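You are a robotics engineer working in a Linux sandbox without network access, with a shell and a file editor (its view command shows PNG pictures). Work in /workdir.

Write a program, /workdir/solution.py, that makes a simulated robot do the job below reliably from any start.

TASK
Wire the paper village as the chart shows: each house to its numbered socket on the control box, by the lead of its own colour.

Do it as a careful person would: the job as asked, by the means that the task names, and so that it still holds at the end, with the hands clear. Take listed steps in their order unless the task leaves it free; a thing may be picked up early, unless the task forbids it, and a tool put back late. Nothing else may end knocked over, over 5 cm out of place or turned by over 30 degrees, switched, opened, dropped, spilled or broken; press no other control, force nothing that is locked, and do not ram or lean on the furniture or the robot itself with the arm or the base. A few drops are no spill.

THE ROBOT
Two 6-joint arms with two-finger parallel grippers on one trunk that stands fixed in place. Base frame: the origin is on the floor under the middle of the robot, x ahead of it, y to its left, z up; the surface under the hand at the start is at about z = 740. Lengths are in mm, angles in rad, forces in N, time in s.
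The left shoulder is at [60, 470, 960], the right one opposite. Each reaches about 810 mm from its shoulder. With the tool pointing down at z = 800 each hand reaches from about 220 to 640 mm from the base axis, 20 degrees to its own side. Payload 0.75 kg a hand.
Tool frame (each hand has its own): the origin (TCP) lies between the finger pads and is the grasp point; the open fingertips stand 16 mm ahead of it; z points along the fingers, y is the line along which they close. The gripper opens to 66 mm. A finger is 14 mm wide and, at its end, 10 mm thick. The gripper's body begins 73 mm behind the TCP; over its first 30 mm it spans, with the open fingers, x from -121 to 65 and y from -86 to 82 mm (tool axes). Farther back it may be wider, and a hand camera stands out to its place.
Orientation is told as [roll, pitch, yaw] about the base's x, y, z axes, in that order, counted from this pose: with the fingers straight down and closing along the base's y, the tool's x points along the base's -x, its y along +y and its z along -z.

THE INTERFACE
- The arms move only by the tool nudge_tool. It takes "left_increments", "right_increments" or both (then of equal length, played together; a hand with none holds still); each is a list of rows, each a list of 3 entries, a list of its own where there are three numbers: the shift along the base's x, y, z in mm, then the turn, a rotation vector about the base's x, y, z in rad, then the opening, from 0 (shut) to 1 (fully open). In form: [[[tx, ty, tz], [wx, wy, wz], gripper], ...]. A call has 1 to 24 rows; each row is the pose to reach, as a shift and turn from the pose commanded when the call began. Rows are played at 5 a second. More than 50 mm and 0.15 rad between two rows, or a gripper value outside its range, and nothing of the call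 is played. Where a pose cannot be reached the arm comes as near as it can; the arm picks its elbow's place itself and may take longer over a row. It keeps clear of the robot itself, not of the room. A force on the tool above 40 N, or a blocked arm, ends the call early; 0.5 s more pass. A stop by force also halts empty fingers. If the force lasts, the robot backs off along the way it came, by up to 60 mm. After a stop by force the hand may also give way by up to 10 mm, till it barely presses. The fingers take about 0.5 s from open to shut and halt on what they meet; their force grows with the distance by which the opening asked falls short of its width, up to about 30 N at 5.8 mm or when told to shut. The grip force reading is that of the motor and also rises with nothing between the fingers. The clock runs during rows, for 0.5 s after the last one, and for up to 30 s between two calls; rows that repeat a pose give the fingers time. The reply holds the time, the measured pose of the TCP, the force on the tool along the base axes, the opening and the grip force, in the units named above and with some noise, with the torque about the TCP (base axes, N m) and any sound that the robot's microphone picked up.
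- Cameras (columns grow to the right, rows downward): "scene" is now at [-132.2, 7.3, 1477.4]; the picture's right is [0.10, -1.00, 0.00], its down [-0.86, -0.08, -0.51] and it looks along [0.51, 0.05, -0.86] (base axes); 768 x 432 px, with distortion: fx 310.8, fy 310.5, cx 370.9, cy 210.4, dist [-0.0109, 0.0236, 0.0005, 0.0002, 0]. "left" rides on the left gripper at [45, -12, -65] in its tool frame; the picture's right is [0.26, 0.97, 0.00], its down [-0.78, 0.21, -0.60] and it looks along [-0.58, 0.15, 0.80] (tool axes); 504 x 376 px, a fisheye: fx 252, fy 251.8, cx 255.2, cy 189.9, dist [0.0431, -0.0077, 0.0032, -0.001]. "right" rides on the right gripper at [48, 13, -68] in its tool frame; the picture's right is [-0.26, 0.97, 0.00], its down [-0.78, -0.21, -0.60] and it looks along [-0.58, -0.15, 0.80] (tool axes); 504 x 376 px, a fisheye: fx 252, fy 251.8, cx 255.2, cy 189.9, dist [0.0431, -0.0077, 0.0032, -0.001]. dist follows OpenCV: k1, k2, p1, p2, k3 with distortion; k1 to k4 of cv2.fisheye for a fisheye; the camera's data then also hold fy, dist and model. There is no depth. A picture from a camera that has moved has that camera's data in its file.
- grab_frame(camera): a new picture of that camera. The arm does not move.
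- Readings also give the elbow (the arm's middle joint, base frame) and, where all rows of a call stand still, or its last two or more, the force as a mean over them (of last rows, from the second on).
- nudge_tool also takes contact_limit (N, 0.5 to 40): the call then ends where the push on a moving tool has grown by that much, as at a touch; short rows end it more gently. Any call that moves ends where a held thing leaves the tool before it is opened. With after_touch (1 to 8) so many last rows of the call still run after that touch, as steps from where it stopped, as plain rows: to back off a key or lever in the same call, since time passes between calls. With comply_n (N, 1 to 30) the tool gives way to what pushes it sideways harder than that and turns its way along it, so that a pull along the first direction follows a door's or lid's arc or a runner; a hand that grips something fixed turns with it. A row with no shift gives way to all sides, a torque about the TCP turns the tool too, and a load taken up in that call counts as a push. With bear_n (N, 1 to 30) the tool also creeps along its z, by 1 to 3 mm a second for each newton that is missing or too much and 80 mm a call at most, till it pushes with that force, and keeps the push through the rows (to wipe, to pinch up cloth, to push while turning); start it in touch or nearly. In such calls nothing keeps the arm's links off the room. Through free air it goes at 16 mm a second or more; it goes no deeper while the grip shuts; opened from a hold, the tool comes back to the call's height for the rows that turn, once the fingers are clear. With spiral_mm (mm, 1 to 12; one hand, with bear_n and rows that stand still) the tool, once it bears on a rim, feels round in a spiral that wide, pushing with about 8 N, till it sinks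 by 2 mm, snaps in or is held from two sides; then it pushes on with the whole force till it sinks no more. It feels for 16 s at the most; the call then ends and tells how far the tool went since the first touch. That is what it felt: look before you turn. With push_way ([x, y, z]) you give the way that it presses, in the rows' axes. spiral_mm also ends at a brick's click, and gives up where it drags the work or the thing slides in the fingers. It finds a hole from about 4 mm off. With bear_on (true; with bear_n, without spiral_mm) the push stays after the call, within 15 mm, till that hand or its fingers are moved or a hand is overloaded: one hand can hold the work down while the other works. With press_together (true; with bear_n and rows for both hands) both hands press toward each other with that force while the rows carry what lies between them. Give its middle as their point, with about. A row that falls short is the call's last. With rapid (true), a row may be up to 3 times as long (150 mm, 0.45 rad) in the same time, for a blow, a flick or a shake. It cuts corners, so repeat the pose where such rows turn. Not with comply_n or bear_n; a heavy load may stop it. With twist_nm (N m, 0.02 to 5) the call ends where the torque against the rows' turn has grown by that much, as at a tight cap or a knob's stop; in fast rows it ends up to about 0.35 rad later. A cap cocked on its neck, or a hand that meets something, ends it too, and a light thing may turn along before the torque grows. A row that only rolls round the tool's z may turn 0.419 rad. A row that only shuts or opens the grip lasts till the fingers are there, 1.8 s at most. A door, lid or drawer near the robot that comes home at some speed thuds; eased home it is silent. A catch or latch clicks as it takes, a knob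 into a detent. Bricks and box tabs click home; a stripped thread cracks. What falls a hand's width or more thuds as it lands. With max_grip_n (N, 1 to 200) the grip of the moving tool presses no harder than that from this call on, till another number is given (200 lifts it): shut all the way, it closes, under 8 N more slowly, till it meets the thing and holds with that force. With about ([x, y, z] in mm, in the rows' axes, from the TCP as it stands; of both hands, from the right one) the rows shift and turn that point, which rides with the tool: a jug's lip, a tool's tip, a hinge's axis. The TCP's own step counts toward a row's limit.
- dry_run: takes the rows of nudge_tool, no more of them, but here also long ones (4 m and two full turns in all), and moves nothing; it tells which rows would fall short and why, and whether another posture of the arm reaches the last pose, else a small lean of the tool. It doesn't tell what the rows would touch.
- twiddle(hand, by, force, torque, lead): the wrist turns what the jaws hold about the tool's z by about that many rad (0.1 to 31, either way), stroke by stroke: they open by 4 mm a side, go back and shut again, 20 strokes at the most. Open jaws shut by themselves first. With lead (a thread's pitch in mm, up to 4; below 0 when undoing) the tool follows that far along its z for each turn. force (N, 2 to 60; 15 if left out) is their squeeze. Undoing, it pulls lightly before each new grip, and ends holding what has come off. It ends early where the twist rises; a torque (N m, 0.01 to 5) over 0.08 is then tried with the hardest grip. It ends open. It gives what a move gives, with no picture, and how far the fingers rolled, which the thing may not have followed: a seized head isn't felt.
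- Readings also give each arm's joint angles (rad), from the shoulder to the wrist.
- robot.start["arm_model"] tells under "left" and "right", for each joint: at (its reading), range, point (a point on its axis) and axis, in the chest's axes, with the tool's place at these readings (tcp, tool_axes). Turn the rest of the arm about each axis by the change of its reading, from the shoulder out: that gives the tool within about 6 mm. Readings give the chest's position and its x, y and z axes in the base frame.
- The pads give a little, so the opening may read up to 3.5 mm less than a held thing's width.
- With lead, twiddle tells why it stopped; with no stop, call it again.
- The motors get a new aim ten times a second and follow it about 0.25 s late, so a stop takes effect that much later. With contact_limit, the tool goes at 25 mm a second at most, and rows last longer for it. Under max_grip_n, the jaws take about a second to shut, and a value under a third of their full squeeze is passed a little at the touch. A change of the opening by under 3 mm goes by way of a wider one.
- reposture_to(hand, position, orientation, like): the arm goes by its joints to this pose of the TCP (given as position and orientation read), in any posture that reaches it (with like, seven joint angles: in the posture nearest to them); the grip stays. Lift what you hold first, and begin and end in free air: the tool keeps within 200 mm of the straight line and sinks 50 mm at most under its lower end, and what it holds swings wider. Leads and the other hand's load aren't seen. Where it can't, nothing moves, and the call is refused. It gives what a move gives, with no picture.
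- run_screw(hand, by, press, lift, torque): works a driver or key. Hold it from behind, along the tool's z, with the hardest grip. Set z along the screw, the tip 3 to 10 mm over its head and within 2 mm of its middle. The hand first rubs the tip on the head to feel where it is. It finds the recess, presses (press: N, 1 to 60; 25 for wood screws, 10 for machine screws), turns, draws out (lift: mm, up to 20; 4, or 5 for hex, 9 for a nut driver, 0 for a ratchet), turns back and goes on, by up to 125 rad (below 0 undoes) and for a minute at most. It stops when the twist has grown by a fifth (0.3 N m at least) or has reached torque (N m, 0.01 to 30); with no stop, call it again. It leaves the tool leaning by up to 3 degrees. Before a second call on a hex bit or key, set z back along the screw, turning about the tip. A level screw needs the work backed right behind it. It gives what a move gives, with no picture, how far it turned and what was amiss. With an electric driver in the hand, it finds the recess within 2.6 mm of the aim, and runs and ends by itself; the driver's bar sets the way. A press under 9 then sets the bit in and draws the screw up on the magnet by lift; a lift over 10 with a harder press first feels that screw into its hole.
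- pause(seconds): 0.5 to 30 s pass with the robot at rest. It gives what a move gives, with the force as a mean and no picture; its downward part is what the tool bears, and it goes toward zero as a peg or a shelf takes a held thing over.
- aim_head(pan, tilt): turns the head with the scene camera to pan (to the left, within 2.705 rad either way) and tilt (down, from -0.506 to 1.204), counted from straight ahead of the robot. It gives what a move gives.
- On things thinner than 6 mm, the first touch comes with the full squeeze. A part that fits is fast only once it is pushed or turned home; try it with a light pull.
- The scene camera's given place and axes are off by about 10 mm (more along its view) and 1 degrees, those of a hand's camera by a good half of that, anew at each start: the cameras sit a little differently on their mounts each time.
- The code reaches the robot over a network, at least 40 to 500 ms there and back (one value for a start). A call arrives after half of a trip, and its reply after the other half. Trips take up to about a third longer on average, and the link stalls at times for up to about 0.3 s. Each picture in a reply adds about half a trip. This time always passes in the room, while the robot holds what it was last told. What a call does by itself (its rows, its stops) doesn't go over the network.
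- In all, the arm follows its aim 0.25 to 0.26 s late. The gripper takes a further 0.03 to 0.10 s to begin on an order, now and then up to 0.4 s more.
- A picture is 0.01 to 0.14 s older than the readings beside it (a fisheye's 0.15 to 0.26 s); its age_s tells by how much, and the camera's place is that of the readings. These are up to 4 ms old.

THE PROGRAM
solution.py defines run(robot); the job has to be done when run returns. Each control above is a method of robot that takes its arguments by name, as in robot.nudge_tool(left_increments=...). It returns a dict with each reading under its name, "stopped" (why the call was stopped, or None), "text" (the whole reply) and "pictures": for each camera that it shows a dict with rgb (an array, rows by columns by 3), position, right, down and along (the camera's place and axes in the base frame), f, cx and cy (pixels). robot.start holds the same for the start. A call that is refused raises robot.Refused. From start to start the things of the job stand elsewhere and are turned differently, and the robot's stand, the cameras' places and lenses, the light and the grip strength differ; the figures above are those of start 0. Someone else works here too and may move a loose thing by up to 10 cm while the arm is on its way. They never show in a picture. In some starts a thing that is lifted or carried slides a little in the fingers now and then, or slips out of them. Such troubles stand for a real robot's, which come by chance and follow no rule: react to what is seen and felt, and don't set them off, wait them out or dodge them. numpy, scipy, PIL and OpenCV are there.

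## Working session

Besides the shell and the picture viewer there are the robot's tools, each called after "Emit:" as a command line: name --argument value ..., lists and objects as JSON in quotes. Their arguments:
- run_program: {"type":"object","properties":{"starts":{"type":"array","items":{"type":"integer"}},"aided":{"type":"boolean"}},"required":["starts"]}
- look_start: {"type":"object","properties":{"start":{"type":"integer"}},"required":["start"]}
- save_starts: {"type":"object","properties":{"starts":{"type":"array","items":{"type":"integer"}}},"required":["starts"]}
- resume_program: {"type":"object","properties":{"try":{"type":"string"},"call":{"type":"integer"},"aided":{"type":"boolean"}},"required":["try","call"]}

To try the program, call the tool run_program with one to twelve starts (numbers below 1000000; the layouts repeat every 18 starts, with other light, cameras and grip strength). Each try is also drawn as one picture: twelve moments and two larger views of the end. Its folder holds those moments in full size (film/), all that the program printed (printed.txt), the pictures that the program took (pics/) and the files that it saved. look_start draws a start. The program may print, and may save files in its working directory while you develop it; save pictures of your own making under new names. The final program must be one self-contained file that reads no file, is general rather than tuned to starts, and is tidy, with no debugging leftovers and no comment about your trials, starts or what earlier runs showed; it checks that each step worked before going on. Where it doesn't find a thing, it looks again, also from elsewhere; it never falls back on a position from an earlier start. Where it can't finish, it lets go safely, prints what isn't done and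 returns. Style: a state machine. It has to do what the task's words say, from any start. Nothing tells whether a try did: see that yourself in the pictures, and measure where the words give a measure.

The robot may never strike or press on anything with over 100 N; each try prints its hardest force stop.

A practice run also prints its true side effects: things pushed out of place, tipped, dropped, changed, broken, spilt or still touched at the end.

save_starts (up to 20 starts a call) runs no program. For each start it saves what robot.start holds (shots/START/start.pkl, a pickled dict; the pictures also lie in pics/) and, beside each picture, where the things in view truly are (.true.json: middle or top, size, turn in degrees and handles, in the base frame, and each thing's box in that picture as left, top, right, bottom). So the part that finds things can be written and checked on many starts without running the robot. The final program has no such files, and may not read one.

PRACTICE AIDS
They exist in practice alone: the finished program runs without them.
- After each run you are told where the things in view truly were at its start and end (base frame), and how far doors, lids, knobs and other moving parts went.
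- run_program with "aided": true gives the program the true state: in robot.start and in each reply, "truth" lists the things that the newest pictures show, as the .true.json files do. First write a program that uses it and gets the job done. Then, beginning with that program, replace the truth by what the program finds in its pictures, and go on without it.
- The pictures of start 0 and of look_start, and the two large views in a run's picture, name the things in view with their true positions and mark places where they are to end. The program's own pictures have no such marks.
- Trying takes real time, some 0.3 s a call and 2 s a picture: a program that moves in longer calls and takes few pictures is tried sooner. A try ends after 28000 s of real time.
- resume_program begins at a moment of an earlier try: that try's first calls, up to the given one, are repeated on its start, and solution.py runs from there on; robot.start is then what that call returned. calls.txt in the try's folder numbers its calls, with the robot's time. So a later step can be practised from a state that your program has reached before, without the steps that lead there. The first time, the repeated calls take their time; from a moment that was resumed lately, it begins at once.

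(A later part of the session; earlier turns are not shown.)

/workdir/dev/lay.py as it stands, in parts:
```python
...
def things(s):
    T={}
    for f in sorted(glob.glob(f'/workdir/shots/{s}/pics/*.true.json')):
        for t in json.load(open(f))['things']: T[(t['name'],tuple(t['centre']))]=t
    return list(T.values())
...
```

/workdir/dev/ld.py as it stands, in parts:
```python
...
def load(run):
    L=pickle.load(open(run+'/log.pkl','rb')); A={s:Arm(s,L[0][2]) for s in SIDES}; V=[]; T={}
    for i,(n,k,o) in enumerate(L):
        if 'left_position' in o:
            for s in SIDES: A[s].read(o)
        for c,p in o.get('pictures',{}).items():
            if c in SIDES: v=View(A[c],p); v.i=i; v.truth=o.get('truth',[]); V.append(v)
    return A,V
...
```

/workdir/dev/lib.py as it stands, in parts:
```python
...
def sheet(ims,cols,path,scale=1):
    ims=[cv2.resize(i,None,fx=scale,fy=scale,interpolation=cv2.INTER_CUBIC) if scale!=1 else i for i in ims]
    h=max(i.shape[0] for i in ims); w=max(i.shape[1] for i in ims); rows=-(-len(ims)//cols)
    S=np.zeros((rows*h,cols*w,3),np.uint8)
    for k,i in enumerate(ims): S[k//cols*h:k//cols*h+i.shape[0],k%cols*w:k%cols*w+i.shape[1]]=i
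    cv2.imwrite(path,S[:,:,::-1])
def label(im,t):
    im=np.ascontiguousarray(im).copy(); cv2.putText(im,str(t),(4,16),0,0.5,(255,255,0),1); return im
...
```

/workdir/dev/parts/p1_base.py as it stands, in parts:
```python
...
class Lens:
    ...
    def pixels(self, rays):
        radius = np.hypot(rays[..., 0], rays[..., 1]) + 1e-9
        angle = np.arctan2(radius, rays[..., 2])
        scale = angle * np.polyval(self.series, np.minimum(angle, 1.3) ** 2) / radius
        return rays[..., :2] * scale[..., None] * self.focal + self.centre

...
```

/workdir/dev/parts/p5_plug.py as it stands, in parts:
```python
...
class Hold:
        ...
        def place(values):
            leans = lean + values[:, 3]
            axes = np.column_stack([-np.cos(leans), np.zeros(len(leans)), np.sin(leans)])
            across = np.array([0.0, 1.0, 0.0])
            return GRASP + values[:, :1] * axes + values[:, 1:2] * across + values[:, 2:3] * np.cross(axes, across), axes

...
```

```bash
cd /workdir/dev; cat lay.py ld.py lib.py rec.py; python - <<'E'
from lay import *
import numpy as np
t=things(0)
for x in t: print(x)
E
```

```text
import json,glob,pickle,numpy as np
def things(s):
    T={}
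    for f in sorted(glob.glob(f'/workdir/shots/{s}/pics/*.true.json')):
        for t in json.load(open(f))['things']: T[(t['name'],tuple(t['centre']))]=t
    return list(T.values())
if __name__=='__main__':
  for s in range(18):
    T=things(s); S=pickle.load(open(f'/workdir/shots/{s}/start.pkl','rb'))
    print(s,[(t['centre'],t['yaw']) for t in T if 'chart' in t['name']],S['chest position'],np.round(S['left_position']),np.round(S['right_position']))
    print('    ',' '.join('%s(%d,%d,%d|%d)'%(t['name'][0],*t['centre'],t['yaw']) for t in sorted(T,key=lambda t:(t['centre'][1]<-60,t['name'])) if 'plug' in t['name']))
import pickle,sys,glob,time
for f in sorted(glob.glob('/workdir/dev/parts/p*.py')): exec(compile(open(f).read(),f,'exec'))
from lib import sheet,label
np.set_printoptions(suppress=True,precision=1,linewidth=200)
def load(run):
    L=pickle.load(open(run+'/log.pkl','rb')); A={s:Arm(s,L[0][2]) for s in SIDES}; V=[]; T={}
    for i,(n,k,o) in enumerate(L):
        if 'left_position' in o:
            for s in SIDES: A[s].read(o)
        for c,p in o.get('pictures',{}).items():
            if c in SIDES: v=View(A[c],p); v.i=i; v.truth=o.get('truth',[]); V.append(v)
    return A,V
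RUNS=[f'/workdir/runs/014_start{s}' for s in range(9)]+[f'/workdir/runs/015_start{s}' if s!=15 else '/workdir/runs/013_start15' for s in range(9,18)]
import numpy as np, pickle, time, os, sys, cv2
from scipy.spatial.transform import Rotation as Rot
R0=np.diag([-1.,1.,-1.])
def rpy(o): return Rot.from_euler('xyz',o).as_matrix()@R0
def rv(w): return Rot.from_rotvec(w).as_matrix()
def lv(R): return Rot.from_matrix(R).as_rotvec()
class B:
    def __init__(s,robot): s.r=robot; s.last=robot.start; s.log=[('start',{},robot.start)]; s.g={'left':1.,'right':1.}
    def pose(s,h): return np.array(s.last[h+'_position']), rpy(s.last[h+'_orientation'])
    def call(s,name,**k):
        t=time.time(); o=getattr(s.r,name)(**k); 
        if 'left_position' in o: s.last=o
        s.log.append((name,k,o))
        if o.get('stopped'): print(len(s.log)-1,name,'t',o.get('time'),'stop',o.get('stopped'))
        return o
    def pic(s,c): return s.call('grab_frame',camera=c)
    def move(s,h,p,R,g=None,step=30,quiet=False,**k):
        if g is not None: s.g[h]=g
        p0,Ra=s.pose(h); d=np.array(p)-p0; w=Rot.from_matrix(R@Ra.T).as_rotvec()
        n=int(min(24,max(1,np.ceil(np.linalg.norm(d)/step),np.ceil(np.linalg.norm(w)/0.12))))
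        rows=[[list(d*(i+1)/n),list(w*(i+1)/n),s.g[h]] for i in range(n)]
        o=s.call('nudge_tool',**{h+'_increments':rows},**k)
        p1,R1=s.pose(h)
        if not quiet: print(len(s.log)-1,h,np.round(p1,1),'err',np.round(p1-p,1),np.round(np.degrees(Rot.from_matrix(R1@R.T).as_rotvec()),1),'F',o[h+'_wrist_force'],'q',o[h+'_joint angles'])
        return o
    def save(s): pickle.dump(s.log,open('log.pkl','wb'))
class Cam:
    def __init__(s,p):
        s.p=np.array(p['position'],float); s.R=np.array([p['right'],p['down'],p['along']],float).T
        u,_,v=np.linalg.svd(s.R); s.R=u@v
        s.K=np.array([[p['f'],0,p['cx']],[0,p.get('fy',p['f']),p['cy']],[0,0,1.]]); s.d=np.array(p.get('dist',[0]*5),float); s.fish=p.get('model')=='fisheye'
        s.rgb=p.get('rgb')
    def proj(s,X):
        X=np.asarray(X,float); c=(X-s.p)@s.R
        return s.projc(c)
    def projc(s,c):
        if s.fish:
            r=np.hypot(c[...,0],c[...,1])+1e-12; t=np.arctan2(r,c[...,2]); k=s.d
            td=t*(1+k[0]*t**2+k[1]*t**4+k[2]*t**6+k[3]*t**8); x=c[...,0]*td/r; y=c[...,1]*td/r
        else:
            a=c[...,0]/c[...,2]; b=c[...,1]/c[...,2]; r2=a*a+b*b; k1,k2,p1,p2,k3=s.d
            g=1+k1*r2+k2*r2**2+k3*r2**3; x=a*g+2*p1*a*b+p2*(r2+2*a*a); y=b*g+p1*(r2+2*b*b)+2*p2*a*b
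        return np.stack([x*s.K[0,0]+s.K[0,2],y*s.K[1,1]+s.K[1,2]],-1)
    def rayc(s,uv):
        uv=np.asarray(uv,float); sh=uv.shape[:-1]; q=uv.reshape(-1,1,2)
        if s.fish:
            x=(q[:,0,0]-s.K[0,2])/s.K[0,0]; y=(q[:,0,1]-s.K[1,2])/s.K[1,1]; td=np.hypot(x,y)+1e-12; t=td.copy(); k=s.d
            for _ in range(8): t=td/(1+k[0]*t**2+k[1]*t**4+k[2]*t**6+k[3]*t**8)
            r=np.stack([x/td*np.sin(t),y/td*np.sin(t),np.cos(t)],-1)
        else:
            n=cv2.undistortPoints(q,s.K,s.d)[:,0]; r=np.c_[n,np.ones(len(n))]; r/=np.linalg.norm(r,axis=1)[:,None]
        return r.reshape(sh+(3,))
    def ray(s,uv): return s.rayc(uv)@s.R.T
    def onz(s,uv,z):
        r=s.ray(uv); return s.p+r*((z-s.p[2])/r[...,2])[...,None]
def pics(run):
    L=pickle.load(open(run+'/log.pkl','rb')); out=[]; last=L[0][2]
    for i,(n,k,o) in enumerate(L):
        if 'left_position' in o: last=o
        for c,p in o.get('pictures',{}).items(): out.append((i,c,p,last,o.get('truth')))
    return out
def sheet(ims,cols,path,scale=1):
    ims=[cv2.resize(i,None,fx=scale,fy=scale,interpolation=cv2.INTER_CUBIC) if scale!=1 else i for i in ims]
    h=max(i.shape[0] for i in ims); w=max(i.shape[1] for i in ims); rows=-(-len(ims)//cols)
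    S=np.zeros((rows*h,cols*w,3),np.uint8)
    for k,i in enumerate(ims): S[k//cols*h:k//cols*h+i.shape[0],k%cols*w:k%cols*w+i.shape[1]]=i
    cv2.imwrite(path,S[:,:,::-1])
def label(im,t):
    im=np.ascontiguousarray(im).copy(); cv2.putText(im,str(t),(4,16),0,0.5,(255,255,0),1); return im
def chain(model,q,chest=np.array([0,0,960.])):
    A=np.eye(3); t=np.zeros(3); pts=[]; ax=[]
    for j in range(7):
        a=np.array(model['axis'][j]); p=np.array(model['point'][j])
        if not a.any(): continue
        pts.append(A@p+t+chest); ax.append(A@a)
        Rj=rv(a/np.linalg.norm(a)*(q[j]-model['at'][j])); t=t+A@(p-Rj@p); A=A@Rj
    return np.array(pts),np.array(ax),A@np.array(model['tcp'])+t+chest,A@np.array(model['tool_axes']).T
import pickle,numpy as np
def strip(o):
    o=dict(o)
    if 'pictures' in o: o['pictures']={c:{k:v for k,v in p.items() if k!='rgb'} for c,p in o['pictures'].items()}
    return o
class Rec:
    """Development wrapper: logs every call (pictures are in pics/)."""
    def __init__(s,r): s._r=r; s.start=r.start; s.Refused=r.Refused; s.log=[('start',{},strip(r.start))]; s.last=r.start; s.notes=[]
    def __getattr__(s,n):
        f=getattr(s._r,n)
        def g(**k):
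            try: o=f(**k)
            except s.Refused as e:
                s.log.append((n,k,{'refused':str(e)})); raise
            s.log.append((n,k,strip(o)))
            if 'left_position' in o: s.last=o
            return o
        return g
    def save(s): pickle.dump(s.log,open('log.pkl','wb'))
{'name': 'green lead', 'centre': [228.0, -10.0, 743.0], 'corners': [[226.0, -253.0, 746.0], [230.0, 233.0, 746.0], [230.0, 233.0, 746.0], [226.0, -253.0, 746.0]], 'top_z': 747.0, 'box': [304, 229, 489, 248]}
{'name': 'green plug', 'centre': [230.0, 253.0, 746.0], 'size': [13.0, 13.0, 44.0], 'yaw': 0.0, 'tilt': 90, 'foot_top_z': [738.0, 755.0], 'box': [288, 227, 304, 232]}
{'name': 'green plug', 'centre': [226.0, -273.0, 746.0], 'size': [13.0, 13.0, 44.0], 'yaw': 0.0, 'tilt': 90, 'foot_top_z': [738.0, 755.0], 'box': [489, 246, 507, 251]}
{'name': 'red lead', 'centre': [382.0, -164.0, 743.0], 'corners': [[422.0, 74.0, 746.0], [422.0, 74.0, 746.0], [334.0, -402.0, 746.0], [334.0, -402.0, 746.0]], 'top_z': 747.0, 'box': [371, 176, 542, 216]}
{'name': 'red plug', 'centre': [422.0, 94.0, 746.0], 'size': [13.0, 13.0, 44.0], 'yaw': -1.0, 'tilt': 90, 'foot_top_z': [738.0, 755.0], 'box': [356, 174, 371, 179]}
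{'name': 'red plug', 'centre': [331.0, -421.0, 746.0], 'size': [13.0, 13.0, 44.0], 'yaw': -11.0, 'tilt': 90, 'foot_top_z': [738.0, 755.0], 'box': [542, 215, 559, 221]}
{'name': 'pink lead', 'centre': [370.0, 73.0, 743.0], 'corners': [[418.0, 311.0, 746.0], [418.0, 311.0, 746.0], [317.0, -163.0, 746.0], [317.0, -163.0, 746.0]], 'top_z': 747.0, 'box': [292, 171, 453, 214]}
{'name': 'pink plug', 'centre': [421.0, 330.0, 747.0], 'size': [13.0, 13.0, 44.0], 'yaw': -9.0, 'tilt': 90, 'foot_top_z': [738.0, 755.0], 'box': [278, 168, 292, 174]}
{'name': 'pink plug', 'centre': [316.0, -182.0, 746.0], 'size': [13.0, 13.0, 44.0], 'yaw': -2.0, 'tilt': 90, 'foot_top_z': [738.0, 755.0], 'box': [452, 212, 469, 218]}
{'name': 'yellow lead', 'centre': [323.0, -30.0, 743.0], 'corners': [[370.0, -268.0, 746.0], [295.0, 209.0, 746.0], [295.0, 209.0, 746.0], [370.0, -268.0, 746.0]], 'top_z': 747.0, 'box': [318, 201, 490, 216]}
{'name': 'yellow plug', 'centre': [292.0, 229.0, 746.0], 'size': [13.0, 13.0, 44.0], 'yaw': 10.0, 'tilt': 90, 'foot_top_z': [738.0, 755.0], 'box': [301, 208, 318, 213]}
{'name': 'yellow plug', 'centre': [372.0, -288.0, 746.0], 'size': [13.0, 13.0, 44.0], 'yaw': 6.0, 'tilt': 90, 'foot_top_z': [738.0, 755.0], 'box': [490, 198, 506, 203]}
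{'name': 'blue lead', 'centre': [432.0, -84.0, 743.0], 'corners': [[442.0, 159.0, 746.0], [442.0, 159.0, 746.0], [422.0, -327.0, 746.0], [422.0, -327.0, 746.0]], 'top_z': 747.0, 'box': [343, 169, 510, 188]}
{'name': 'blue plug', 'centre': [443.0, 179.0, 746.0], 'size': [13.0, 13.0, 44.0], 'yaw': -1.0, 'tilt': 90, 'foot_top_z': [738.0, 755.0], 'box': [329, 166, 343, 171]}
{'name': 'blue plug', 'centre': [421.0, -346.0, 746.0], 'size': [13.0, 13.0, 44.0], 'yaw': -2.0, 'tilt': 90, 'foot_top_z': [738.0, 755.0], 'box': [509, 186, 525, 191]}
{'name': 'wiring chart', 'centre': [683.0, -10.0, 903.0], 'size': [420.0, 183.0, 325.0], 'yaw': -91.0, 'tilt': 0, 'foot_top_z': [740.0, 1065.0], 'box': [334, 1, 498, 143]}
```

```bash
cd /workdir/dev; python lay.py; python - <<'E'
import pickle,numpy as np
C=pickle.load(open('cal.pkl','rb'))
print(type(C), len(C))
x=C[0] if isinstance(C,list) else list(C.values())[0]
print(type(x), [type(i) for i in x] if not isinstance(x,dict) else x.keys())
E
cat t10.py; ls /workdir/runs | tail -30
```

```text
0 [([683.0, -10.0, 903.0], -91.0)] [0.1, 0.0, 960.0] [ 346.   75. 1026.] [ 360. -210. 1056.]
     b(443,179,746|-1) g(230,253,746|0) p(421,330,747|-9) r(422,94,746|-1) y(292,229,746|10) b(421,-346,746|-2) g(226,-273,746|0) p(316,-182,746|-2) r(331,-421,746|-11) y(372,-288,746|6)
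1 [([705.0, -58.0, 903.0], -90.0)] [0.1, 0.1, 960.0] [ 346.   72. 1026.] [ 302. -185. 1073.]
     b(433,188,746|0) g(257,280,746|-1) p(305,269,747|2) r(262,57,746|23) y(352,93,746|6) b(430,-337,746|0) g(244,-245,746|-1) p(280,-252,747|-21) r(327,-460,747|3) y(409,-430,746|6)
2 [([735.0, -146.0, 903.0], -80.0)] [0.0, 0.0, 960.0] [ 352.   20. 1024.] [ 282. -215. 1152.]
     b(386,272,746|5) g(247,101,746|-1) p(307,178,746|-5) r(313,249,746|4) y(354,112,746|5) b(430,-252,746|5) g(238,-424,746|-1) p(262,-345,746|-5) r(348,-271,746|9) y(332,-411,746|-2)
3 [] [0.0, 0.1, 960.2] [ 283.   59. 1057.] [ 309. -173. 1106.]
     b(435,243,746|0) g(227,247,746|3) p(272,239,746|5) r(396,301,746|-11) y(327,264,746|3) b(431,-282,746|0) g(250,-278,746|3) p(317,-284,746|5) r(294,-211,747|-13) y(355,-255,746|0)
4 [([697.0, -18.0, 903.0], -88.0)] [0.1, -0.0, 960.3] [ 343.   84. 1026.] [ 302. -184. 1103.]
     b(429,196,746|1) g(236,266,746|1) p(320,168,746|0) r(280,253,746|0) y(354,208,746|2) b(437,-329,746|1) g(239,-260,746|1) p(315,-358,746|0) r(281,-273,746|0) y(367,-317,746|2)
5 [] [-0.0, -0.1, 960.2] [ 284.   54. 1080.] [ 356. -218. 1060.]
     b(455,186,746|-2) g(301,82,746|8) p(427,296,746|-6) r(345,27,747|11) y(423,169,747|-1) b(440,-339,746|1) g(373,-439,746|8) p(369,-224,746|-1) r(465,-486,746|13) y(381,-350,747|-3)
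6 [([747.0, 69.0, 903.0], -84.0)] [-0.2, 0.1, 960.1] [ 333.  118. 1026.] [ 353. -223. 1028.]
     b(430,201,746|0) g(258,210,746|0) p(322,313,747|2) r(299,67,746|4) y(355,175,746|-4) b(430,-324,746|0) g(252,-315,746|0) p(342,-211,747|1) r(383,-450,746|9) y(302,-346,746|-4)
7 [] [0.0, -0.1, 959.9] [ 332.  123. 1026.] [ 345. -237. 1090.]
     b(371,232,746|2) g(321,368,746|-10) p(361,370,746|-4) r(299,122,746|6) y(356,164,746|6) b(459,-285,747|4) g(227,-149,746|-10) p(320,-154,746|-4) r(350,-401,746|6) y(410,-356,746|5)
8 [([708.0, -94.0, 903.0], -93.0)] [-0.1, -0.1, 960.0] [ 350.   43. 1025.] [ 294. -196. 1094.]
     b(385,142,746|4) g(243,176,746|0) p(412,293,746|3) r(298,178,746|-2) y(334,206,746|2) b(423,-383,746|4) g(244,-350,746|0) p(436,-232,746|3) r(278,-347,746|-2) y(346,-319,746|2)
9 [] [0.1, -0.1, 960.1] [ 334.  115. 1027.] [ 309. -172. 1118.]
     b(433,142,746|-4) g(267,134,747|0) p(374,328,746|-7) r(226,214,746|4) y(315,229,746|-21) b(393,-382,746|-4) g(233,-388,746|-4) p(313,-193,746|-2) r(266,-306,746|3) y(363,-258,746|-9)
10 [] [-0.0, -0.0, 960.0] [ 330.  128. 1050.] [ 313. -164. 1087.]
     b(471,213,746|2) g(333,317,746|-4) p(379,123,746|-4) r(337,105,746|10) y(412,212,746|-2) b(483,-313,746|2) g(296,-207,746|-4) p(322,-398,746|-6) r(450,-406,746|12) y(385,-310,746|5)
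11 [([735.0, -115.0, 903.0], -82.0)] [0.0, 0.2, 960.0] [ 346.   68. 1025.] [ 396. -236. 1027.]
     b(361,200,746|8) g(235,202,746|1) p(334,125,746|0) r(273,227,746|1) y(429,123,746|-3) b(441,-314,747|3) g(242,-324,746|1) p(335,-401,746|0) r(282,-298,746|1) y(402,-397,746|-1)
12 [] [-0.0, -0.0, 959.9] [ 288.   -2. 1024.] [ 315. -276. 1113.]
     b(394,111,746|-5) g(224,42,746|1) p(330,80,746|-4) r(440,-11,747|-8) y(382,11,746|1) b(381,-410,750|4) g(232,-484,746|1) p(293,-444,746|-4) r(366,-533,747|-8) y(419,-484,747|-20)
13 [] [-0.1, -0.0, 960.1] [ 346.   70. 1025.] [ 318. -153. 1027.]
     b(420,168,746|1) g(320,324,746|-8) p(317,204,746|-6) r(274,144,746|-3) y(359,137,746|3) b(431,-357,746|1) g(246,-196,747|-7) p(262,-319,746|-6) r(251,-378,746|-1) y(389,-388,746|3)
14 [] [-0.1, -0.1, 960.1] [ 278.   80. 1087.] [ 299. -189. 1079.]
     b(411,200,746|8) g(262,267,746|-4) p(327,103,746|22) r(277,135,746|5) y(378,314,746|4) b(414,-320,746|3) g(227,-257,746|-4) p(382,-414,746|-3) r(324,-389,746|5) y(453,-193,746|-11)
15 [([827.0, -154.0, 903.0], -88.0)] [0.1, -0.0, 960.0] [ 342.   92. 1026.] [ 420. -263. 1027.]
     b(482,237,746|0) g(377,266,746|-8) p(384,153,746|-1) r(327,176,746|-13) y(436,89,746|-5) b(480,-289,746|0) g(277,-244,746|-11) p(369,-373,746|-1) r(299,-344,746|-7) y(392,-435,746|-5)
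16 [] [0.1, -0.1, 960.1] [ 282.   67. 1078.] [ 364. -204. 1027.]
     b(406,188,746|3) g(224,162,746|3) p(442,114,746|2) r(344,320,746|10) y(350,208,747|1) b(435,-335,746|4) g(248,-363,746|3) p(362,-390,746|-9) r(460,-188,747|5) y(355,-318,746|-2)
17 [([697.0, -121.0, 903.0], -91.0)] [-0.0, -0.0, 960.1] [ 340.   98. 1026.] [ 345. -236. 1092.]
     b(415,322,746|2) g(405,117,746|-20) p(311,323,747|2) r(271,235,746|-5) y(357,247,747|-4) b(428,-203,746|2) g(345,-403,746|-1) p(322,-196,747|-12) r(225,-288,746|-5) y(311,-276,747|-4)
<class 'list'> 18
<class 'tuple'> [<class 'dict'>, <class 'list'>, <class 'numpy.ndarray'>]
from ld import *
from lay import things
C=pickle.load(open('cal.pkl','rb'))
W=dict(zip(HOUSES+SOCKETS,'red yellow blue green pink yellow green pink red blue'.split()))
class P: pass
for k,(A,V,vil) in enumerate(C):
    room=Room(vil,set()); j=Wiring.__new__(Wiring); j.village=vil; j.arms=list(A.values()); s=''; t0=time.time()
    for pl in [(-110, 260, 850, -25, 22, 8), (-110, 190, 830, 40, 25, -15), (-110, 250, 815, 70, 12, -20),(-130, 270, 900, 0, 5, 10),(-90, 130, 1010, 0, 60, 0), (-60, 240, 1040, -15, 50, 0), (-130, 170, 960, 15, 55, 0),(-100, 130, 950, 0, -8, 0),(-90, 340, 940, 0, -12, 0),(-170, 220, 940, 0, -10, 0),(-30, 290, 930, 0, 0, 0),(-30, 130, 930, 0, 0, 0),None]:
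        for a,p in (j.beside(*pl) if pl else j.perches()).items():
            if not a.reaches(p) or room.clearance(p,66)<15: s+=' %s%s:%d,%d'%(a.side[0],pl,a.reaches(p),room.clearance(p,66))
    if s: print('   ',s)
    s=''
    for t in things(k):
        if 'plug' not in t['name']: continue
        p=P(); p.colour=t['name'].split()[0]; p.centre=np.r_[t['centre'][:2],LYING_Z]; left=t['centre'][1]>-60; p.yaw=np.radians(t['yaw']+(90 if left else -90))
        h=sorted(h for h in W if W[h]==p.colour)[0 if left else 1]
        st=min((Step(room,a,p,h) for a in j.arms),key=lambda s:s.cost)
        if st.cost>.5: s+=' %s%d(d%d):%s%d,%d|%.0f'%(p.colour[0],h,-to_village(vil,p.centre)[0],st.arm.side[0],*np.round(np.degrees(st.stance)),st.cost)
    print(k,'%.1f'%(time.time()-t0),s)
005_start0
006_start0
007_start0
008_start0
009_start0
010_start0
011_start0
012_start0
013_start0
013_start15
014_start0
014_start1
014_start2
014_start3
014_start4
014_start5
014_start6
014_start7
014_start8
015_start10
015_start11
015_start12
015_start13
015_start14
015_start15
015_start16
015_start17
015_start9
016_start0
016_start9
```

```bash
cd /workdir/dev; python t10.py; python - <<'E'
from ld import *
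C=pickle.load(open('cal.pkl','rb'))
ims=[]
for k in (0,3,7,14,16,11):
    A,V,vil=C[k]
    print(k,vil,len(V),[(v.arm.side[0],v.place.round()) for v in V])
    xs=np.arange(560,190,-1.); ys=np.arange(400,-560,-1.)
    P=np.stack([*np.meshgrid(xs,ys,indexing='ij'),np.full((len(xs),len(ys)),743.)],-1)
    best=np.zeros(P.shape[:2]); out=np.zeros(P.shape,np.uint8)
    for v in V:
        px=v.pixels(P).astype(np.float32); d=P-v.place; r=np.linalg.norm(d,axis=-1)
        ok=(px[...,0]>5)&(px[...,0]<499)&(px[...,1]>5)&(px[...,1]<260)
        q=ok*(-d[...,2]/r)**2/r
        im=cv2.remap(v.rgb,px,None,cv2.INTER_LINEAR); m=q>best; out[m]=im[m]; best[m]=q[m]
    ims.append(label(out,k))
sheet(ims,2,'/tmp/a.png')
E
```

```text
0 2.4  g3(d237):l15,15|5 g8(d245):r25,-20|6 p4(d46):l25,-20|6 y2(d99):r25,0|2 b6(d25):l15,-35|22 b7(d50):r10,20|13
1 1.8  g8(d228):r25,-15|4 y2(d63):r25,10|3 b6(d39):l30,-25|11 b7(d42):r25,35|19
2 1.8  g3(d219):l25,15|4 g8(d234):r25,-20|6 b6(d78):l25,-10|6 b7(d40):r25,35|19
3 1.6  g3(d246):l15,15|5 g8(d224):r25,-15|4 y2(d119):r30,0|2 b6(d38):l25,-35|20 b7(d43):r25,35|19
4 1.5  g3(d231):l15,15|5 g8(d227):r25,-20|6 y2(d99):r25,0|2 b6(d38):l15,-35|22 b7(d29):r25,35|19
5 1.6  r0(d173):l20,-10|2 r5(d44):r25,20|6 p4(d96):l25,0|2 b6(d66):l20,-10|22 b7(d72):r25,10|2
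6 1.6  g8(d216):r25,-10|2 y2(d166):r25,0|2 b6(d38):l10,-25|15 b7(d38):r25,35|19
7 1.6  g8(d244):r25,-20|6 y2(d61):r25,15|5 b6(d99):l25,0|1 b7(d12):l5,-35|inf
8 1.6  g3(d226):l25,15|4 g8(d228):r25,-15|4 p4(d56):l25,-20|6 p9(d35):r20,35|20 b6(d84):r35,-10|3 b7(d49):r15,20|12
9 1.7  g8(d237):r25,-20|6 r0(d244):l25,20|6 y2(d107):r25,0|2 b6(d37):l30,-5|1 b7(d77):r25,10|2
10 1.7  y2(d133):r30,0|5 b6(d41):l15,-25|15 b7(d35):r25,35|19
11 1.8  g3(d239):l15,15|5 g8(d235):r25,-15|4 y2(d76):r30,10|3 b6(d113):l25,0|1 b7(d36):r25,35|19
12 1.8  g3(d246):r15,15|5 g8(d237):r25,-20|6 r0(d30):l10,-25|16 p9(d176):r20,0|1 y1(d88):r25,-5|1 y2(d50):r20,30|14
13 1.6  g8(d218):r25,-10|2 r5(d213):r25,-10|2 y2(d75):r25,5|2 b6(d45):l25,-20|7 b7(d33):r25,30|14
14 1.5  g8(d245):r25,-20|6 y2(d19):l5,-35|inf b6(d62):l25,-20|7 b7(d58):r25,15|4
15 1.5  p4(d135):l30,0|1 y2(d132):r25,0|1 b6(d37):l20,-25|30 b7(d43):r25,25|10
16 1.5  g3(d246):l15,15|5 g8(d222):r25,-15|4 r5(d10):l5,-35|inf p4(d28):l25,-15|4 y2(d115):r25,0|2 b6(d64):l25,-15|4 b7(d35):r25,35|19
17 1.5  r5(d242):r15,-15|5 y2(d156):r25,0|2 b6(d49):l10,-20|11 b7(d38):r25,35|19
0 [469.4  12.  739.1   0. ] 14 [('r', array([ 318., -196., 1113.])), ('l', array([ 293.,   69., 1107.])), ('l', array([283., 114., 904.])), ('r', array([ 300., -233.,  900.])), ('l', array([294., 199., 894.])), ('r', array([ 301., -345.,  887.])), ('l', array([307.,  36., 902.])), ('r', array([ 319., -190.,  891.])), ('l', array([322.,  64., 887.])), ('r', array([ 328., -263.,  879.])), ('l', array([ 285.,  221., 1064.])), ('r', array([ 291., -145., 1031.])), ('l', array([ 283.,   25., 1057.])), ('r', array([ 293., -371., 1039.]))]
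3 [473.6  11.7 740.7   0. ] 14 [('r', array([ 263., -164., 1175.])), ('l', array([ 239.,   50., 1129.])), ('l', array([299., 106., 904.])), ('r', array([ 294., -245.,  902.])), ('l', array([335., 180., 892.])), ('r', array([ 373., -342.,  889.])), ('l', array([365.,  37., 901.])), ('r', array([ 394., -195.,  903.])), ('l', array([373.,  69., 883.])), ('r', array([ 395., -208.,  901.])), ('l', array([373.,  71., 884.])), ('r', array([ 395., -209.,  902.])), ('l', array([ 291.,   18., 1038.])), ('r', array([ 293., -373., 1051.]))]
7 [471.1   9.8 740.9   0. ] 14 [('r', array([ 295., -221., 1163.])), ('l', array([ 282.,  103., 1090.])), ('l', array([297.,  93., 897.])), ('r', array([ 290., -234.,  906.])), ('l', array([335., 166., 886.])), ('r', array([ 367., -330.,  891.])), ('l', array([371.,  27., 900.])), ('r', array([ 400., -182.,  902.])), ('l', array([386.,  60., 880.])), ('r', array([ 406., -199.,  903.])), ('l', array([ 288.,  208., 1049.])), ('r', array([ 287., -193., 1031.])), ('l', array([ 280.,    7., 1037.])), ('r', array([ 287., -370., 1056.]))]
14 [473.3  13.4 740.5  -0. ] 14 [('r', array([ 250., -183., 1149.])), ('l', array([ 231.,   57., 1164.])), ('l', array([283.,  88., 912.])), ('r', array([ 296., -244.,  904.])), ('l', array([277., 178., 900.])), ('r', array([ 331., -346.,  889.])), ('l', array([308.,  21., 910.])), ('r', array([ 344., -195.,  902.])), ('l', array([317.,  52., 898.])), ('r', array([ 366., -266.,  886.])), ('l', array([ 296.,  209., 1055.])), ('r', array([ 287., -152., 1044.])), ('l', array([ 285.,    6., 1048.])), ('r', array([ 283., -375., 1054.]))]
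16 [470.7   8.6 740.1  -0. ] 14 [('r', array([ 317., -198., 1092.])), ('l', array([ 229.,   52., 1152.])), ('l', array([281., 104., 903.])), ('r', array([ 302., -250.,  901.])), ('l', array([368., 182., 894.])), ('r', array([ 332., -352.,  882.])), ('l', array([379., 151., 897.])), ('r', array([ 337., -304.,  882.])), ('l', array([402.,  60., 890.])), ('r', array([ 362., -277.,  876.])), ('l', array([ 287.,  215., 1058.])), ('r', array([ 287., -155., 1041.])), ('l', array([ 282.,   14., 1044.])), ('r', array([ 285., -372., 1049.]))]
11 [475.3  13.1 740.1   0. ] 14 [('r', array([ 359., -224., 1100.])), ('l', array([ 309.,   56., 1081.])), ('l', array([308.,  99., 900.])), ('r', array([ 299., -244.,  907.])), ('l', array([322., 168., 890.])), ('r', array([ 373., -335.,  897.])), ('l', array([355.,  34., 890.])), ('r', array([ 393., -199.,  907.])), ('l', array([353.,  67., 876.])), ('r', array([ 402., -244.,  895.])), ('l', array([ 301.,  220., 1036.])), ('r', array([ 305., -172., 1040.])), ('l', array([ 292.,   15., 1027.])), ('r', array([ 295., -370., 1054.]))]
```

View /tmp/a.png

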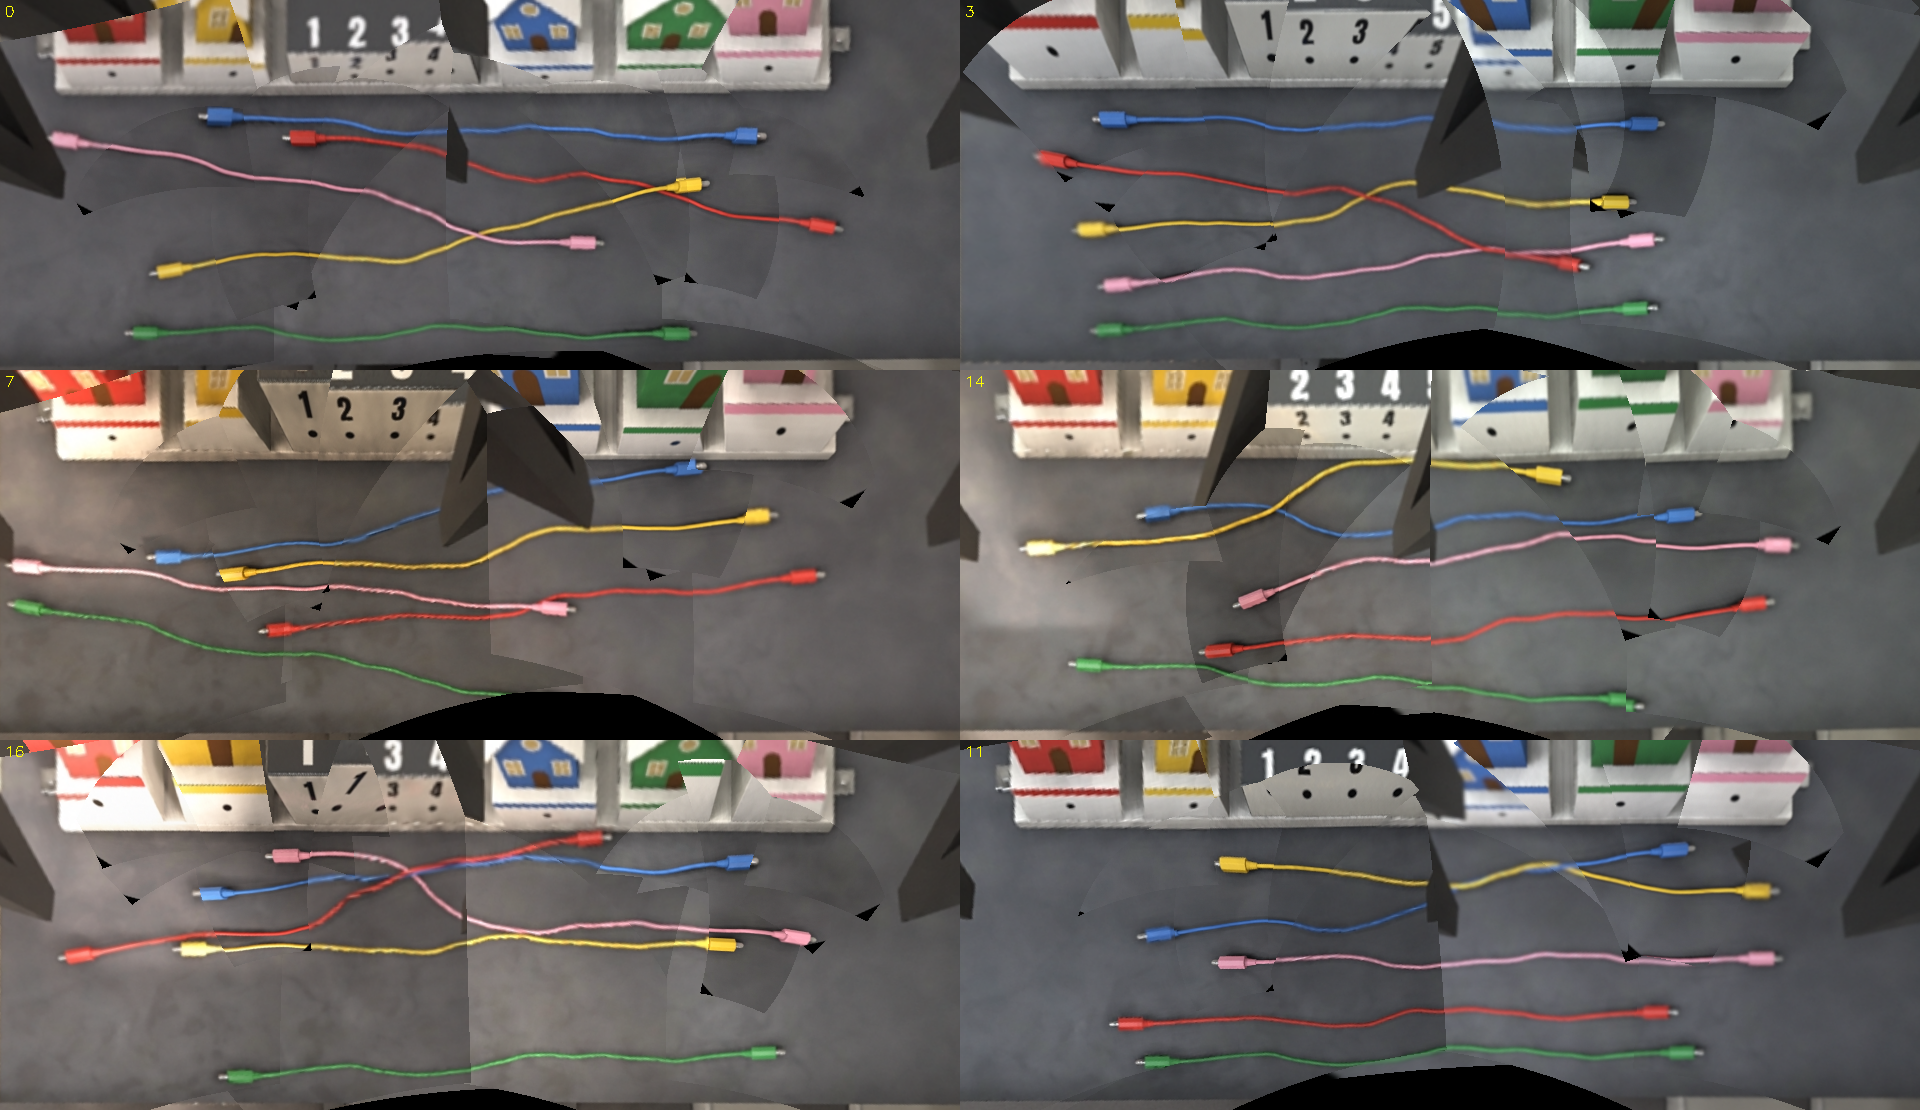

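```bash
cd /workdir; awk '($1>=175 && $1<=197) || ($1>=220 && $1<=233)' runs/016_start0/trace.txt | grep -v "   plugs" | cut -c1-330; echo; grep -h "first touch" runs/016_start*/trace.txt | sed 's/the commanded pose.*//; s/the \(left\|right\) tool went since the first touch//' | cut -c1-260
```

```text
175 t351 == grasp left green hole 3 [229.3 253.1] yaw 90 L0.73 stance [15. 15.] cost 4.5  cpu 45
176 t354    l 5 [233.1 251.1 760.4  90.   15.   15. ] e [ 1.   0.9 -1.3  0.1 -0.1 -0.1] F [1.  0.3 0.8] w 25.5 stops so far: 1, the hardest at 40 N
177 t356    l 3 [230.2 251.1 749.4  90.   15.   15. ] e [-0.1  0.1  1.8 -0.1 -0.2 -0.1] F [ 2.1 -0.1  4. ] w 25.5 stops so far: 1, the hardest at 40 N
178 t357    l 3 [229.7 251.1 747.8  90.   15.   15. ] e [0.2 0.7 2.1 0.  0.2 0.3] F [-1.8  5.6 10.7] w 15.2 stops so far: 1, the hardest at 40 N
179 t358    l 3 [229.6 251.1 747.2  90.   15.   15. ] e [ 1.   0.1  2.3 -0.   0.1  0.2] F [ 0.9  1.2 17.7] w 11.3 left hand out of reach, approached as far as the arm can: row 1 (row 1: the arm would meet the robot's body; short by 4.0 mm and 0.0 rad) stops so far: 1, the hardest at 40 N
180 t358    hold [-0.8 -0.4 -1.9  6.3] L0.62 holes [] [([229.0, 252.0, 746.0], 0.0, 90), ([226.0, -273.0, 747.0], 0.0, 90)]
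181 t360    l 5 [242.  251.1 793.7  90.   15.   15. ] e [ 0.8 -3.5 -2.9 -0.3 -0.4 -0.2] F [-1.1 -0.7 -4.9] w 11.4 stops so far: 1, the hardest at 40 N
181 t360 == carry left green hole 3 [229.3 253.1] yaw 90 L0.73 stance [15. 15.] cost 4.5  cpu 45
182 t366    l 23 [428.6  47.1 769.4   0.1  21.3   0. ] e [-6.7 -0.4 -9.4 -0.5 -2.2  0.6] F [-5.5  6.7  2.2] w 11.3 stops so far: 1, the hardest at 40 N
182 t366 == insert left green hole 3 [229.3 253.1] yaw 90 L0.73 stance [15. 15.] cost 4.5  cpu 45
183 t367    l 2 [428.6  47.1 769.4   0.1  21.3   0. ] e [ 0.  -0.1 -5.7 -0.1 -0.2  0.1] F [ 3.9 -8.5 -3.5] w 11.3 stops so far: 1, the hardest at 40 N
184 t368    l 2 [428.6  47.1 769.4   0.1  21.3   0. ] e [ 0.4 -0.1  0.9  0.1  0.1  0. ] F [ 4.2 -7.6 -4.4] w 11.3 stops so far: 1, the hardest at 40 N
185 t368    hold [-0.5 -0.4 -1.9  5.4] L0.54 holes [3, 6] [([429.0, 46.0, 768.0], -82.0, 96), ([225.0, -303.0, 747.0], 0.0, 90)]
186 t371    l 3 [439.2  47.2 774.4   0.1  26.7   0. ] e [ 1.7  1.   1.8 -0.2 -0.1  0. ] F [ 5.1 -7.2 -3.1] w 11.3 stops so far: 1, the hardest at 40 N
187 t372    l 2 [446.2  47.2 774.4   0.1  26.7   0. ] e [ 1.9  2.1  1.6  0.4  0.2 -0.1] F [-5.3  6.5  2. ] w 11.3 stops so far: 1, the hardest at 40 N
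188 t373    l 2 [446.2  47.2 774.4   0.1  26.7   0. ] e [ 1.8 -0.1  0.7  0.3  0.1 -0.1] F [-1.4  4.3  2.3] w 11.3 stops so far: 1, the hardest at 40 N
189 t374    l 2 [446.2  47.2 774.4   0.1  26.7   0. ] e [-1.2 -0.9 -2.  -0.3 -0.1 -0.1] F [ 2.7 -3.8 -1.2] w 11.3 stops so far: 1, the hardest at 40 N
190 t376    l 2 [446.2  47.2 774.4   0.1  26.7   0. ] e [ 0.7 -1.4  2.1  0.1  0.   0.1] F [-1.3  0.4 -2.9] w 11.3 stops so far: 1, the hardest at 40 N
191 t394    l 6 [446.9  45.8 776.5   0.2  26.7   0.1] e [ 4.6 -3.7  8.8 -1.3 -1.9 -0.3] F [-13.5   1.4  -1.1] w 11.8 the left tool went since the first touch: [3.6, 1.3, 4.3] stops so far: 1, the hardest at 40 N
192 t395    l 4 [433.5  42.1 785.3  -1.1  24.8  -0.2] e [18.6  9.4 -5.9  0.1  1.5  0.3] F [ 3.3 -9.  -3.1] w 11.8 stops so far: 1, the hardest at 40 N
193 t396    l 3 [428.2  47.2 769.4   0.1  26.7   0. ] e [9.4 8.5 0.9 1.1 0.3 0.3] F [ 6.  -7.6 -2.6] w 11.8 stops so far: 1, the hardest at 40 N
194 t398    l 2 [428.2  47.2 769.4   0.1  26.7   0. ] e [ 1.8  1.4  0.1  0.  -0.  -0.2] F [ 4.  -5.1 -3.2] w 11.8 stops so far: 1, the hardest at 40 N
195 t398    hold [-3.8 -0.4 -0.2 -6.5] L0.50 holes [3, 6] [([428.0, 47.0, 767.0], -62.0, 120), ([224.0, -303.0, 747.0], 3.0, 90)]
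195 t398 !! hindered: the hole can't be reached with this grip
195 t398 == recover left green hole 3 [229.3 253.1] yaw 90 L0.73 stance [15. 15.] cost 4.5  cpu 47
196 t400    l 3 [429.9  48.6 769.6   0.1  26.6  -0.2] e [-0.5 -1.1  0.2 -0.1  0.2 -0.1] F [ 3.1 -4.  -2.4] w 25.7 stops so far: 1, the hardest at 40 N
197 t402    l 4 [415.8  47.6 796.6   0.   26.8  -0.3] e [-0.1  0.7  0.1  0.  -0.   0.2] F [ 5.3 -7.3 -4.1] w 25.8 stops so far: 1, the hardest at 40 N
197 t402 == look_over_table  cpu 47
220 t451 == approach right blue hole 6 [ 422.2 -346.2] yaw -93 L0.63 stance [15. 30.] cost 15.1  cpu 61
221 t458    r 19 [ 383.7 -314.   933.8   91.3   -9.2   10.5] e [-0.4 -1.  -1.8 -0.6  0.3  1.5] F [ 4.5  2.5 -0.1] w 25.5 stops so far: 1, the hardest at 40 N
222 t462    r 19 [ 369.6 -329.6  860.3  186.8    3.9   21.1] e [-1.8 -0.1 -1.5  0.2  1.6 -0.6] F [ 1.3 -0.5  2.3] w 25.5 stops so far: 1, the hardest at 40 N
223 t467    r 18 [ 392.2 -342.7  798.5  267.2   15.    30. ] e [-1.7 -2.6 -1.  -0.3 -0.7 -1.3] F [-3.7 -1.9  1.6] w 25.5 stops so far: 1, the hardest at 40 N
224 t467 == grasp right blue hole 6 [ 422.  -345.5] yaw -92 L0.80 stance [10. 30.] cost 16.3  cpu 61
225 t469    r 5 [ 412.4 -343.1  763.1  267.9   10.    30. ] e [ 1.   2.2  0.6  0.4 -0.  -0.3] F [-3.9 -1.1  3. ] w 25.6 stops so far: 1, the hardest at 40 N
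226 t471    r 2 [ 412.4 -343.1  763.1  267.9   10.    30. ] e [-0.4 -2.5 -0.  -0.2  0.4  0.3] F [ 1.  -0.1  1.9] w 25.6 stops so far: 1, the hardest at 40 N
227 t472    r 2 [ 412.4 -343.1  763.1  267.9   10.    30. ] e [ 1.3  2.2  0.3 -0.1 -0.4 -0.1] F [-2.4 -1.8  1.3] w 25.5 stops so far: 1, the hardest at 40 N
228 t473    r 2 [ 412.4 -343.1  763.1  267.9   10.    30. ] e [-1.1 -1.3 -0.2  0.1  0.4  0.2] F [1.9 1.3 0.5] w 25.5 stops so far: 1, the hardest at 40 N
229 t475    r 4 [ 418.8 -343.4  752.1  267.9   10.    30. ] e [-0.6  1.5  1.8  0.4  0.1  0.2] F [-10.2  -3.2  15.9] w 25.4 stops so far: 1, the hardest at 40 N
230 t476    r 3 [ 420.4 -343.4  749.3  267.9   10.    30. ] e [-1.5  2.2  2.1 -0.1 -0.5 -0.1] F [-14.   -2.1  18.8] w 15.4 stops so far: 1, the hardest at 40 N
231 t477    r 3 [ 420.9 -343.4  748.3  267.9   10.    30. ] e [ 7.9  2.9  7.   0.  -0.2  1.5] F [-8.7 -1.1 21.2] w 1.5 stops so far: 1, the hardest at 40 N
231 t477 !! blue plug: not gripped
232 t479    r 4 [ 417.  -343.3  755.1  267.9   10.    30. ] e [ 1.2 -0.9 -1.3 -0.6 -0.4 -0.2] F [7.1 2.3 0.8] w 24.5 stops so far: 1, the hardest at 40 N
233 t481    r 5 [ 392.2 -342.4  798.1  267.9   10.    30. ] e [-7.5 -4.2 -8.4 -0.   0.6 -1.1] F [ 3.1  2.1 -3.8] w 25.4 stops so far: 1, the hardest at 40 N
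233 t481 == look_over_table  cpu 62

51 t110    l 6 [442.6   8.9 774.2   0.4  26.    0.1] e [14.6  1.3  0.2 -2.2 -3.1  2.3] F [-12.3   9.3   3.9] w 11.7 : [8.3, 2.2, 1.1] heard: snap stopped in row 6 (left hand): it sank and bears again, or is held from two sides; 
72 t150    r 6 [ 444.5 -371.   773.    -0.3   26.7   -5.2] e [13.4  1.2  0.2  0.3 -1.5 -1.2] F [-12.2  -1.6   6.3] w 11.6 : [5.7, 0.1, 0.7] heard: snap stopped in row 6 (right hand): it sank and bears again, or is held from two sides; 
95 t191    r 6 [444.4 -25.4 774.4  -0.   27.9  -0.1] e [12.9 -0.4 -1.8  0.5 -1.2 -0.8] F [-10.5 -10.1   4.6] w 11.6 : [6.4, -0.2, 0.5] heard: snap stopped in row 6 (right hand): it sank and bears again, or is held from two sides; 
121 t245    l 6 [438.7 281.  773.4   0.6  30.2  -0.3] e [17.1 -0.1 -0.4 -0.  -6.2  1.9] F [-12.3   2.5   1.9] w 11.2 : [10.1, -2.9, 5.3] heard: snap stopped in row 6 (left hand): it sank and bears again, or is held from two sides; 
143 t287    l 6 [444.3 170.4 773.5   0.3  29.5  -0.4] e [14.1  0.5 -0.9 -0.6 -1.4  1.1] F [-11.4   6.9   5.4] w 11.3 : [5.7, 0.1, 0.6] heard: snap stopped in row 6 (left hand): it sank and bears again, or is held from two sides; 
165 t333    r 6 [444.1  82.4 774.3   0.1  31.5  14.8] e [11.8 -0.4  2.3  0.5 -4.7 -3.6] F [-13.4 -11.8  -0.4] w 11.3 : [8.3, -0.8, 5.5] heard: snap stops so far: 1, the hardest at 40 N stopped in row 6 (right hand): the force on the tool passed its limit at 40
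191 t394    l 6 [446.9  45.8 776.5   0.2  26.7   0.1] e [ 4.6 -3.7  8.8 -1.3 -1.9 -0.3] F [-13.5   1.4  -1.1] w 11.8 : [3.6, 1.3, 4.3] stops so far: 1, the hardest at 40 N
40 t84    r 6 [443.9  82.2 776.1  -0.2  28.6  15.6] e [13.9 23.2 13.1  5.  -2.2  0.6] F [-11.5  -6.1   0.7] w 11.6 : [9.3, 9.6, 5.9] stopped in row 6 (right hand): it sank and bears again, or is held from two sides; 
47 t104    r 6 [446.   79.3 772.5  -0.   29.4  14.9] e [ 2.3  7.7  3.4  6.5 -2.6  0. ] F [-11.5  -1.4  -0.2] w 11.6 : [0.7, -0.6, 1.2] stops so far: 1 stopped in row 6 (right hand): the arm was blocked; 
56 t133    r 6 [444.3  78.6 769.8   0.2  30.8  14.7] e [ 4.4  7.3 13.   6.3 -2.3  0.5] F [-9.7  5.4 -2.4] w 11.6 : [1.0, -2.5, 1.9] stops so far: 1
80 t195    r 6 [ 445.4 -152.3  775.    -0.5   31.6    0. ] e [ 9.1 -1.2 -6.2  1.4 -1.9 -0.7] F [-13.4  -3.9   2.7] w 11.8 : [4.4, -0.7, -3.8] stops so far: 1
87 t207    r 6 [ 445.  -152.4  776.    -0.3   40.     0.2] e [12.6 -0.5 -0.5  0.7 -1.1 -0.8] F [-11.2  -7.    5.2] w 11.4 : [5.7, -0.2, -0.3] heard: snap stops so far: 1 stopped in row 6 (right hand): it sank and bears again, or is held from two sides; 
108 t260    l 6 [450.1 165.8 774.7  -0.4  28.1   0.2] e [ 3.3 -4.7  2.  -2.3 -0.4  0.4] F [-12.6   2.   -0. ] w 11.4 : [0.2, 0.6, -1.6] stops so far: 1
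114 t271    l 6 [449.1 166.9 774.6  -0.5  29.1   0.2] e [13.6  0.1 -0.3 -0.5 -1.7  0.9] F [-11.9   7.1   4.8] w 11.4 : [6.0, 0.1, 0.6] heard: snap stops so far: 1 stopped in row 6 (left hand): it sank and bears again, or is held from two sides; 
141 t326    l 6 [447.7   6.  774.7  -0.8  26.7  -0.2] e [13.7  0.7 -0.4 -0.2 -1.   0.7] F [-11.   12.1   4.8] w 11.4 : [6.5, 0.2, 0.2] heard: snap stops so far: 1 stopped in row 6 (left hand): it sank and bears again, or is held from two sides; 
161 t362    l 6 [445.7  78.9 774.5  -0.5  26.6  -0.1] e [14.6 -0.2  0.  -0.9 -1.5  0.7] F [-11.3   9.5   5.2] w 11.3 : [6.9, 0.0, 0.4] heard: snap stops so far: 1 stopped in row 6 (left hand): it sank and bears again, or is held from two sides; 
183 t405    r 6 [ 444.9 -374.1  774.6   -0.4   27.4   -5. ] e [10.9  1.   1.3  0.  -1.6 -1. ] F [-12.9  -1.8   5.8] w 11.7 : [5.7, 0.3, 0.6] heard: snap stops so far: 1 stopped in row 6 (right hand): it sank and bears again, or is held from two sides; 
202 t447    l 6 [448.6  42.9 777.6  -0.5  30.4   0.1] e [12.2 -0.1 -2.3 -1.2 -2.6  2. ] F [-13.2   9.2   4.1] w 11.5 : [6.8, -0.2, -1.3] heard: snap stops so far: 1 stopped in row 6 (left hand): it sank and bears again, or is held from two sides; 
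230 t503    r 6 [ 444.9 -263.1  775.6   -0.    33.1   -0.1] e [ 9.9 -0.1  1.7 -0.  -0.7 -0.7] F [-13.4  -5.    2.5] w 11.4 : [5.1, 0.4, 0.1] heard: snap stops so far: 1 stopped in row 6 (right hand): it sank and bears again, or is held from two sides; 
254 t559    r 6 [445.5 -29.7 774.4  -0.3  27.9  -0. ] e [ 6.5  2.6 -1.1  3.3 -1.2  1.4] F [-13.1   1.    0.1] w 11.6 : [2.2, -2.0, -4.3] stops so far: 1
262 t573    r 6 [447.6 -28.7 774.3  -0.3  22.8  -0.2] e [12.7 -0.7 -1.3  1.1 -2.6 -1.6] F [-13.1 -11.7   5.2] w 11.7 : [5.8, -0.2, 0.9] heard: snap stops so far: 1 stopped in row 6 (right hand): it sank and bears again, or is held from two sides; 
285 t626    l 6 [450.9 277.7 779.4  -0.3  34.8   0.1] e [ 8.7 -1.5  1.  -1.2 -1.6  1.4] F [-12.9   2.5   1.8] w 10.9 : [5.6, -1.0, -0.1] heard: snap stops so far: 1 stopped in row 6 (left hand): it sank and bears again, or is held from two sides; 
478 t1008    l 6 [443.7 167.3 772.4  -0.4  38.    0.1] e [16.4  0.  -1.3 -0.7 -0.9  0.5] F [-11.5   6.9   5.4] w 11.3 : [6.3, 0.1, -0.5] heard: snap stops so far: 1 stopped in row 6 (left hand): it sank and bears again, or is held from two sides; 
582 t1239    r 6 [448.4 -28.9 776.5  -0.3  37.2   0.4] e [ 9.4  0.1 -6.   1.  -3.2 -1.7] F [-14.   -7.6  -0.1] w 11.9 : [4.9, -1.6, -3.3] stops so far: 1
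592 t1262    r 6 [449.5 -28.4 778.3  -0.5  36.5  -0.2] e [ 2.6 10.6  8.5  6.3 -2.3  1. ] F [-10.4   2.6  -1.5] w 11.4 : [0.2, -0.5, 0.4] stops so far: 2 stopped in row 6 (right hand): the arm was blocked; 
602 t1278    r 6 [449.1 -31.8 774.4  -1.   37.   -0.4] e [11.7  3.1  0.5  0.4 -0.8 -0.6] F [-11.3  -9.9   5.1] w 11.6 : [5.9, 0.2, 0.4] heard: snap stops so far: 2 stopped in row 6 (right hand): it sank and bears again, or is held from two sides; 
```

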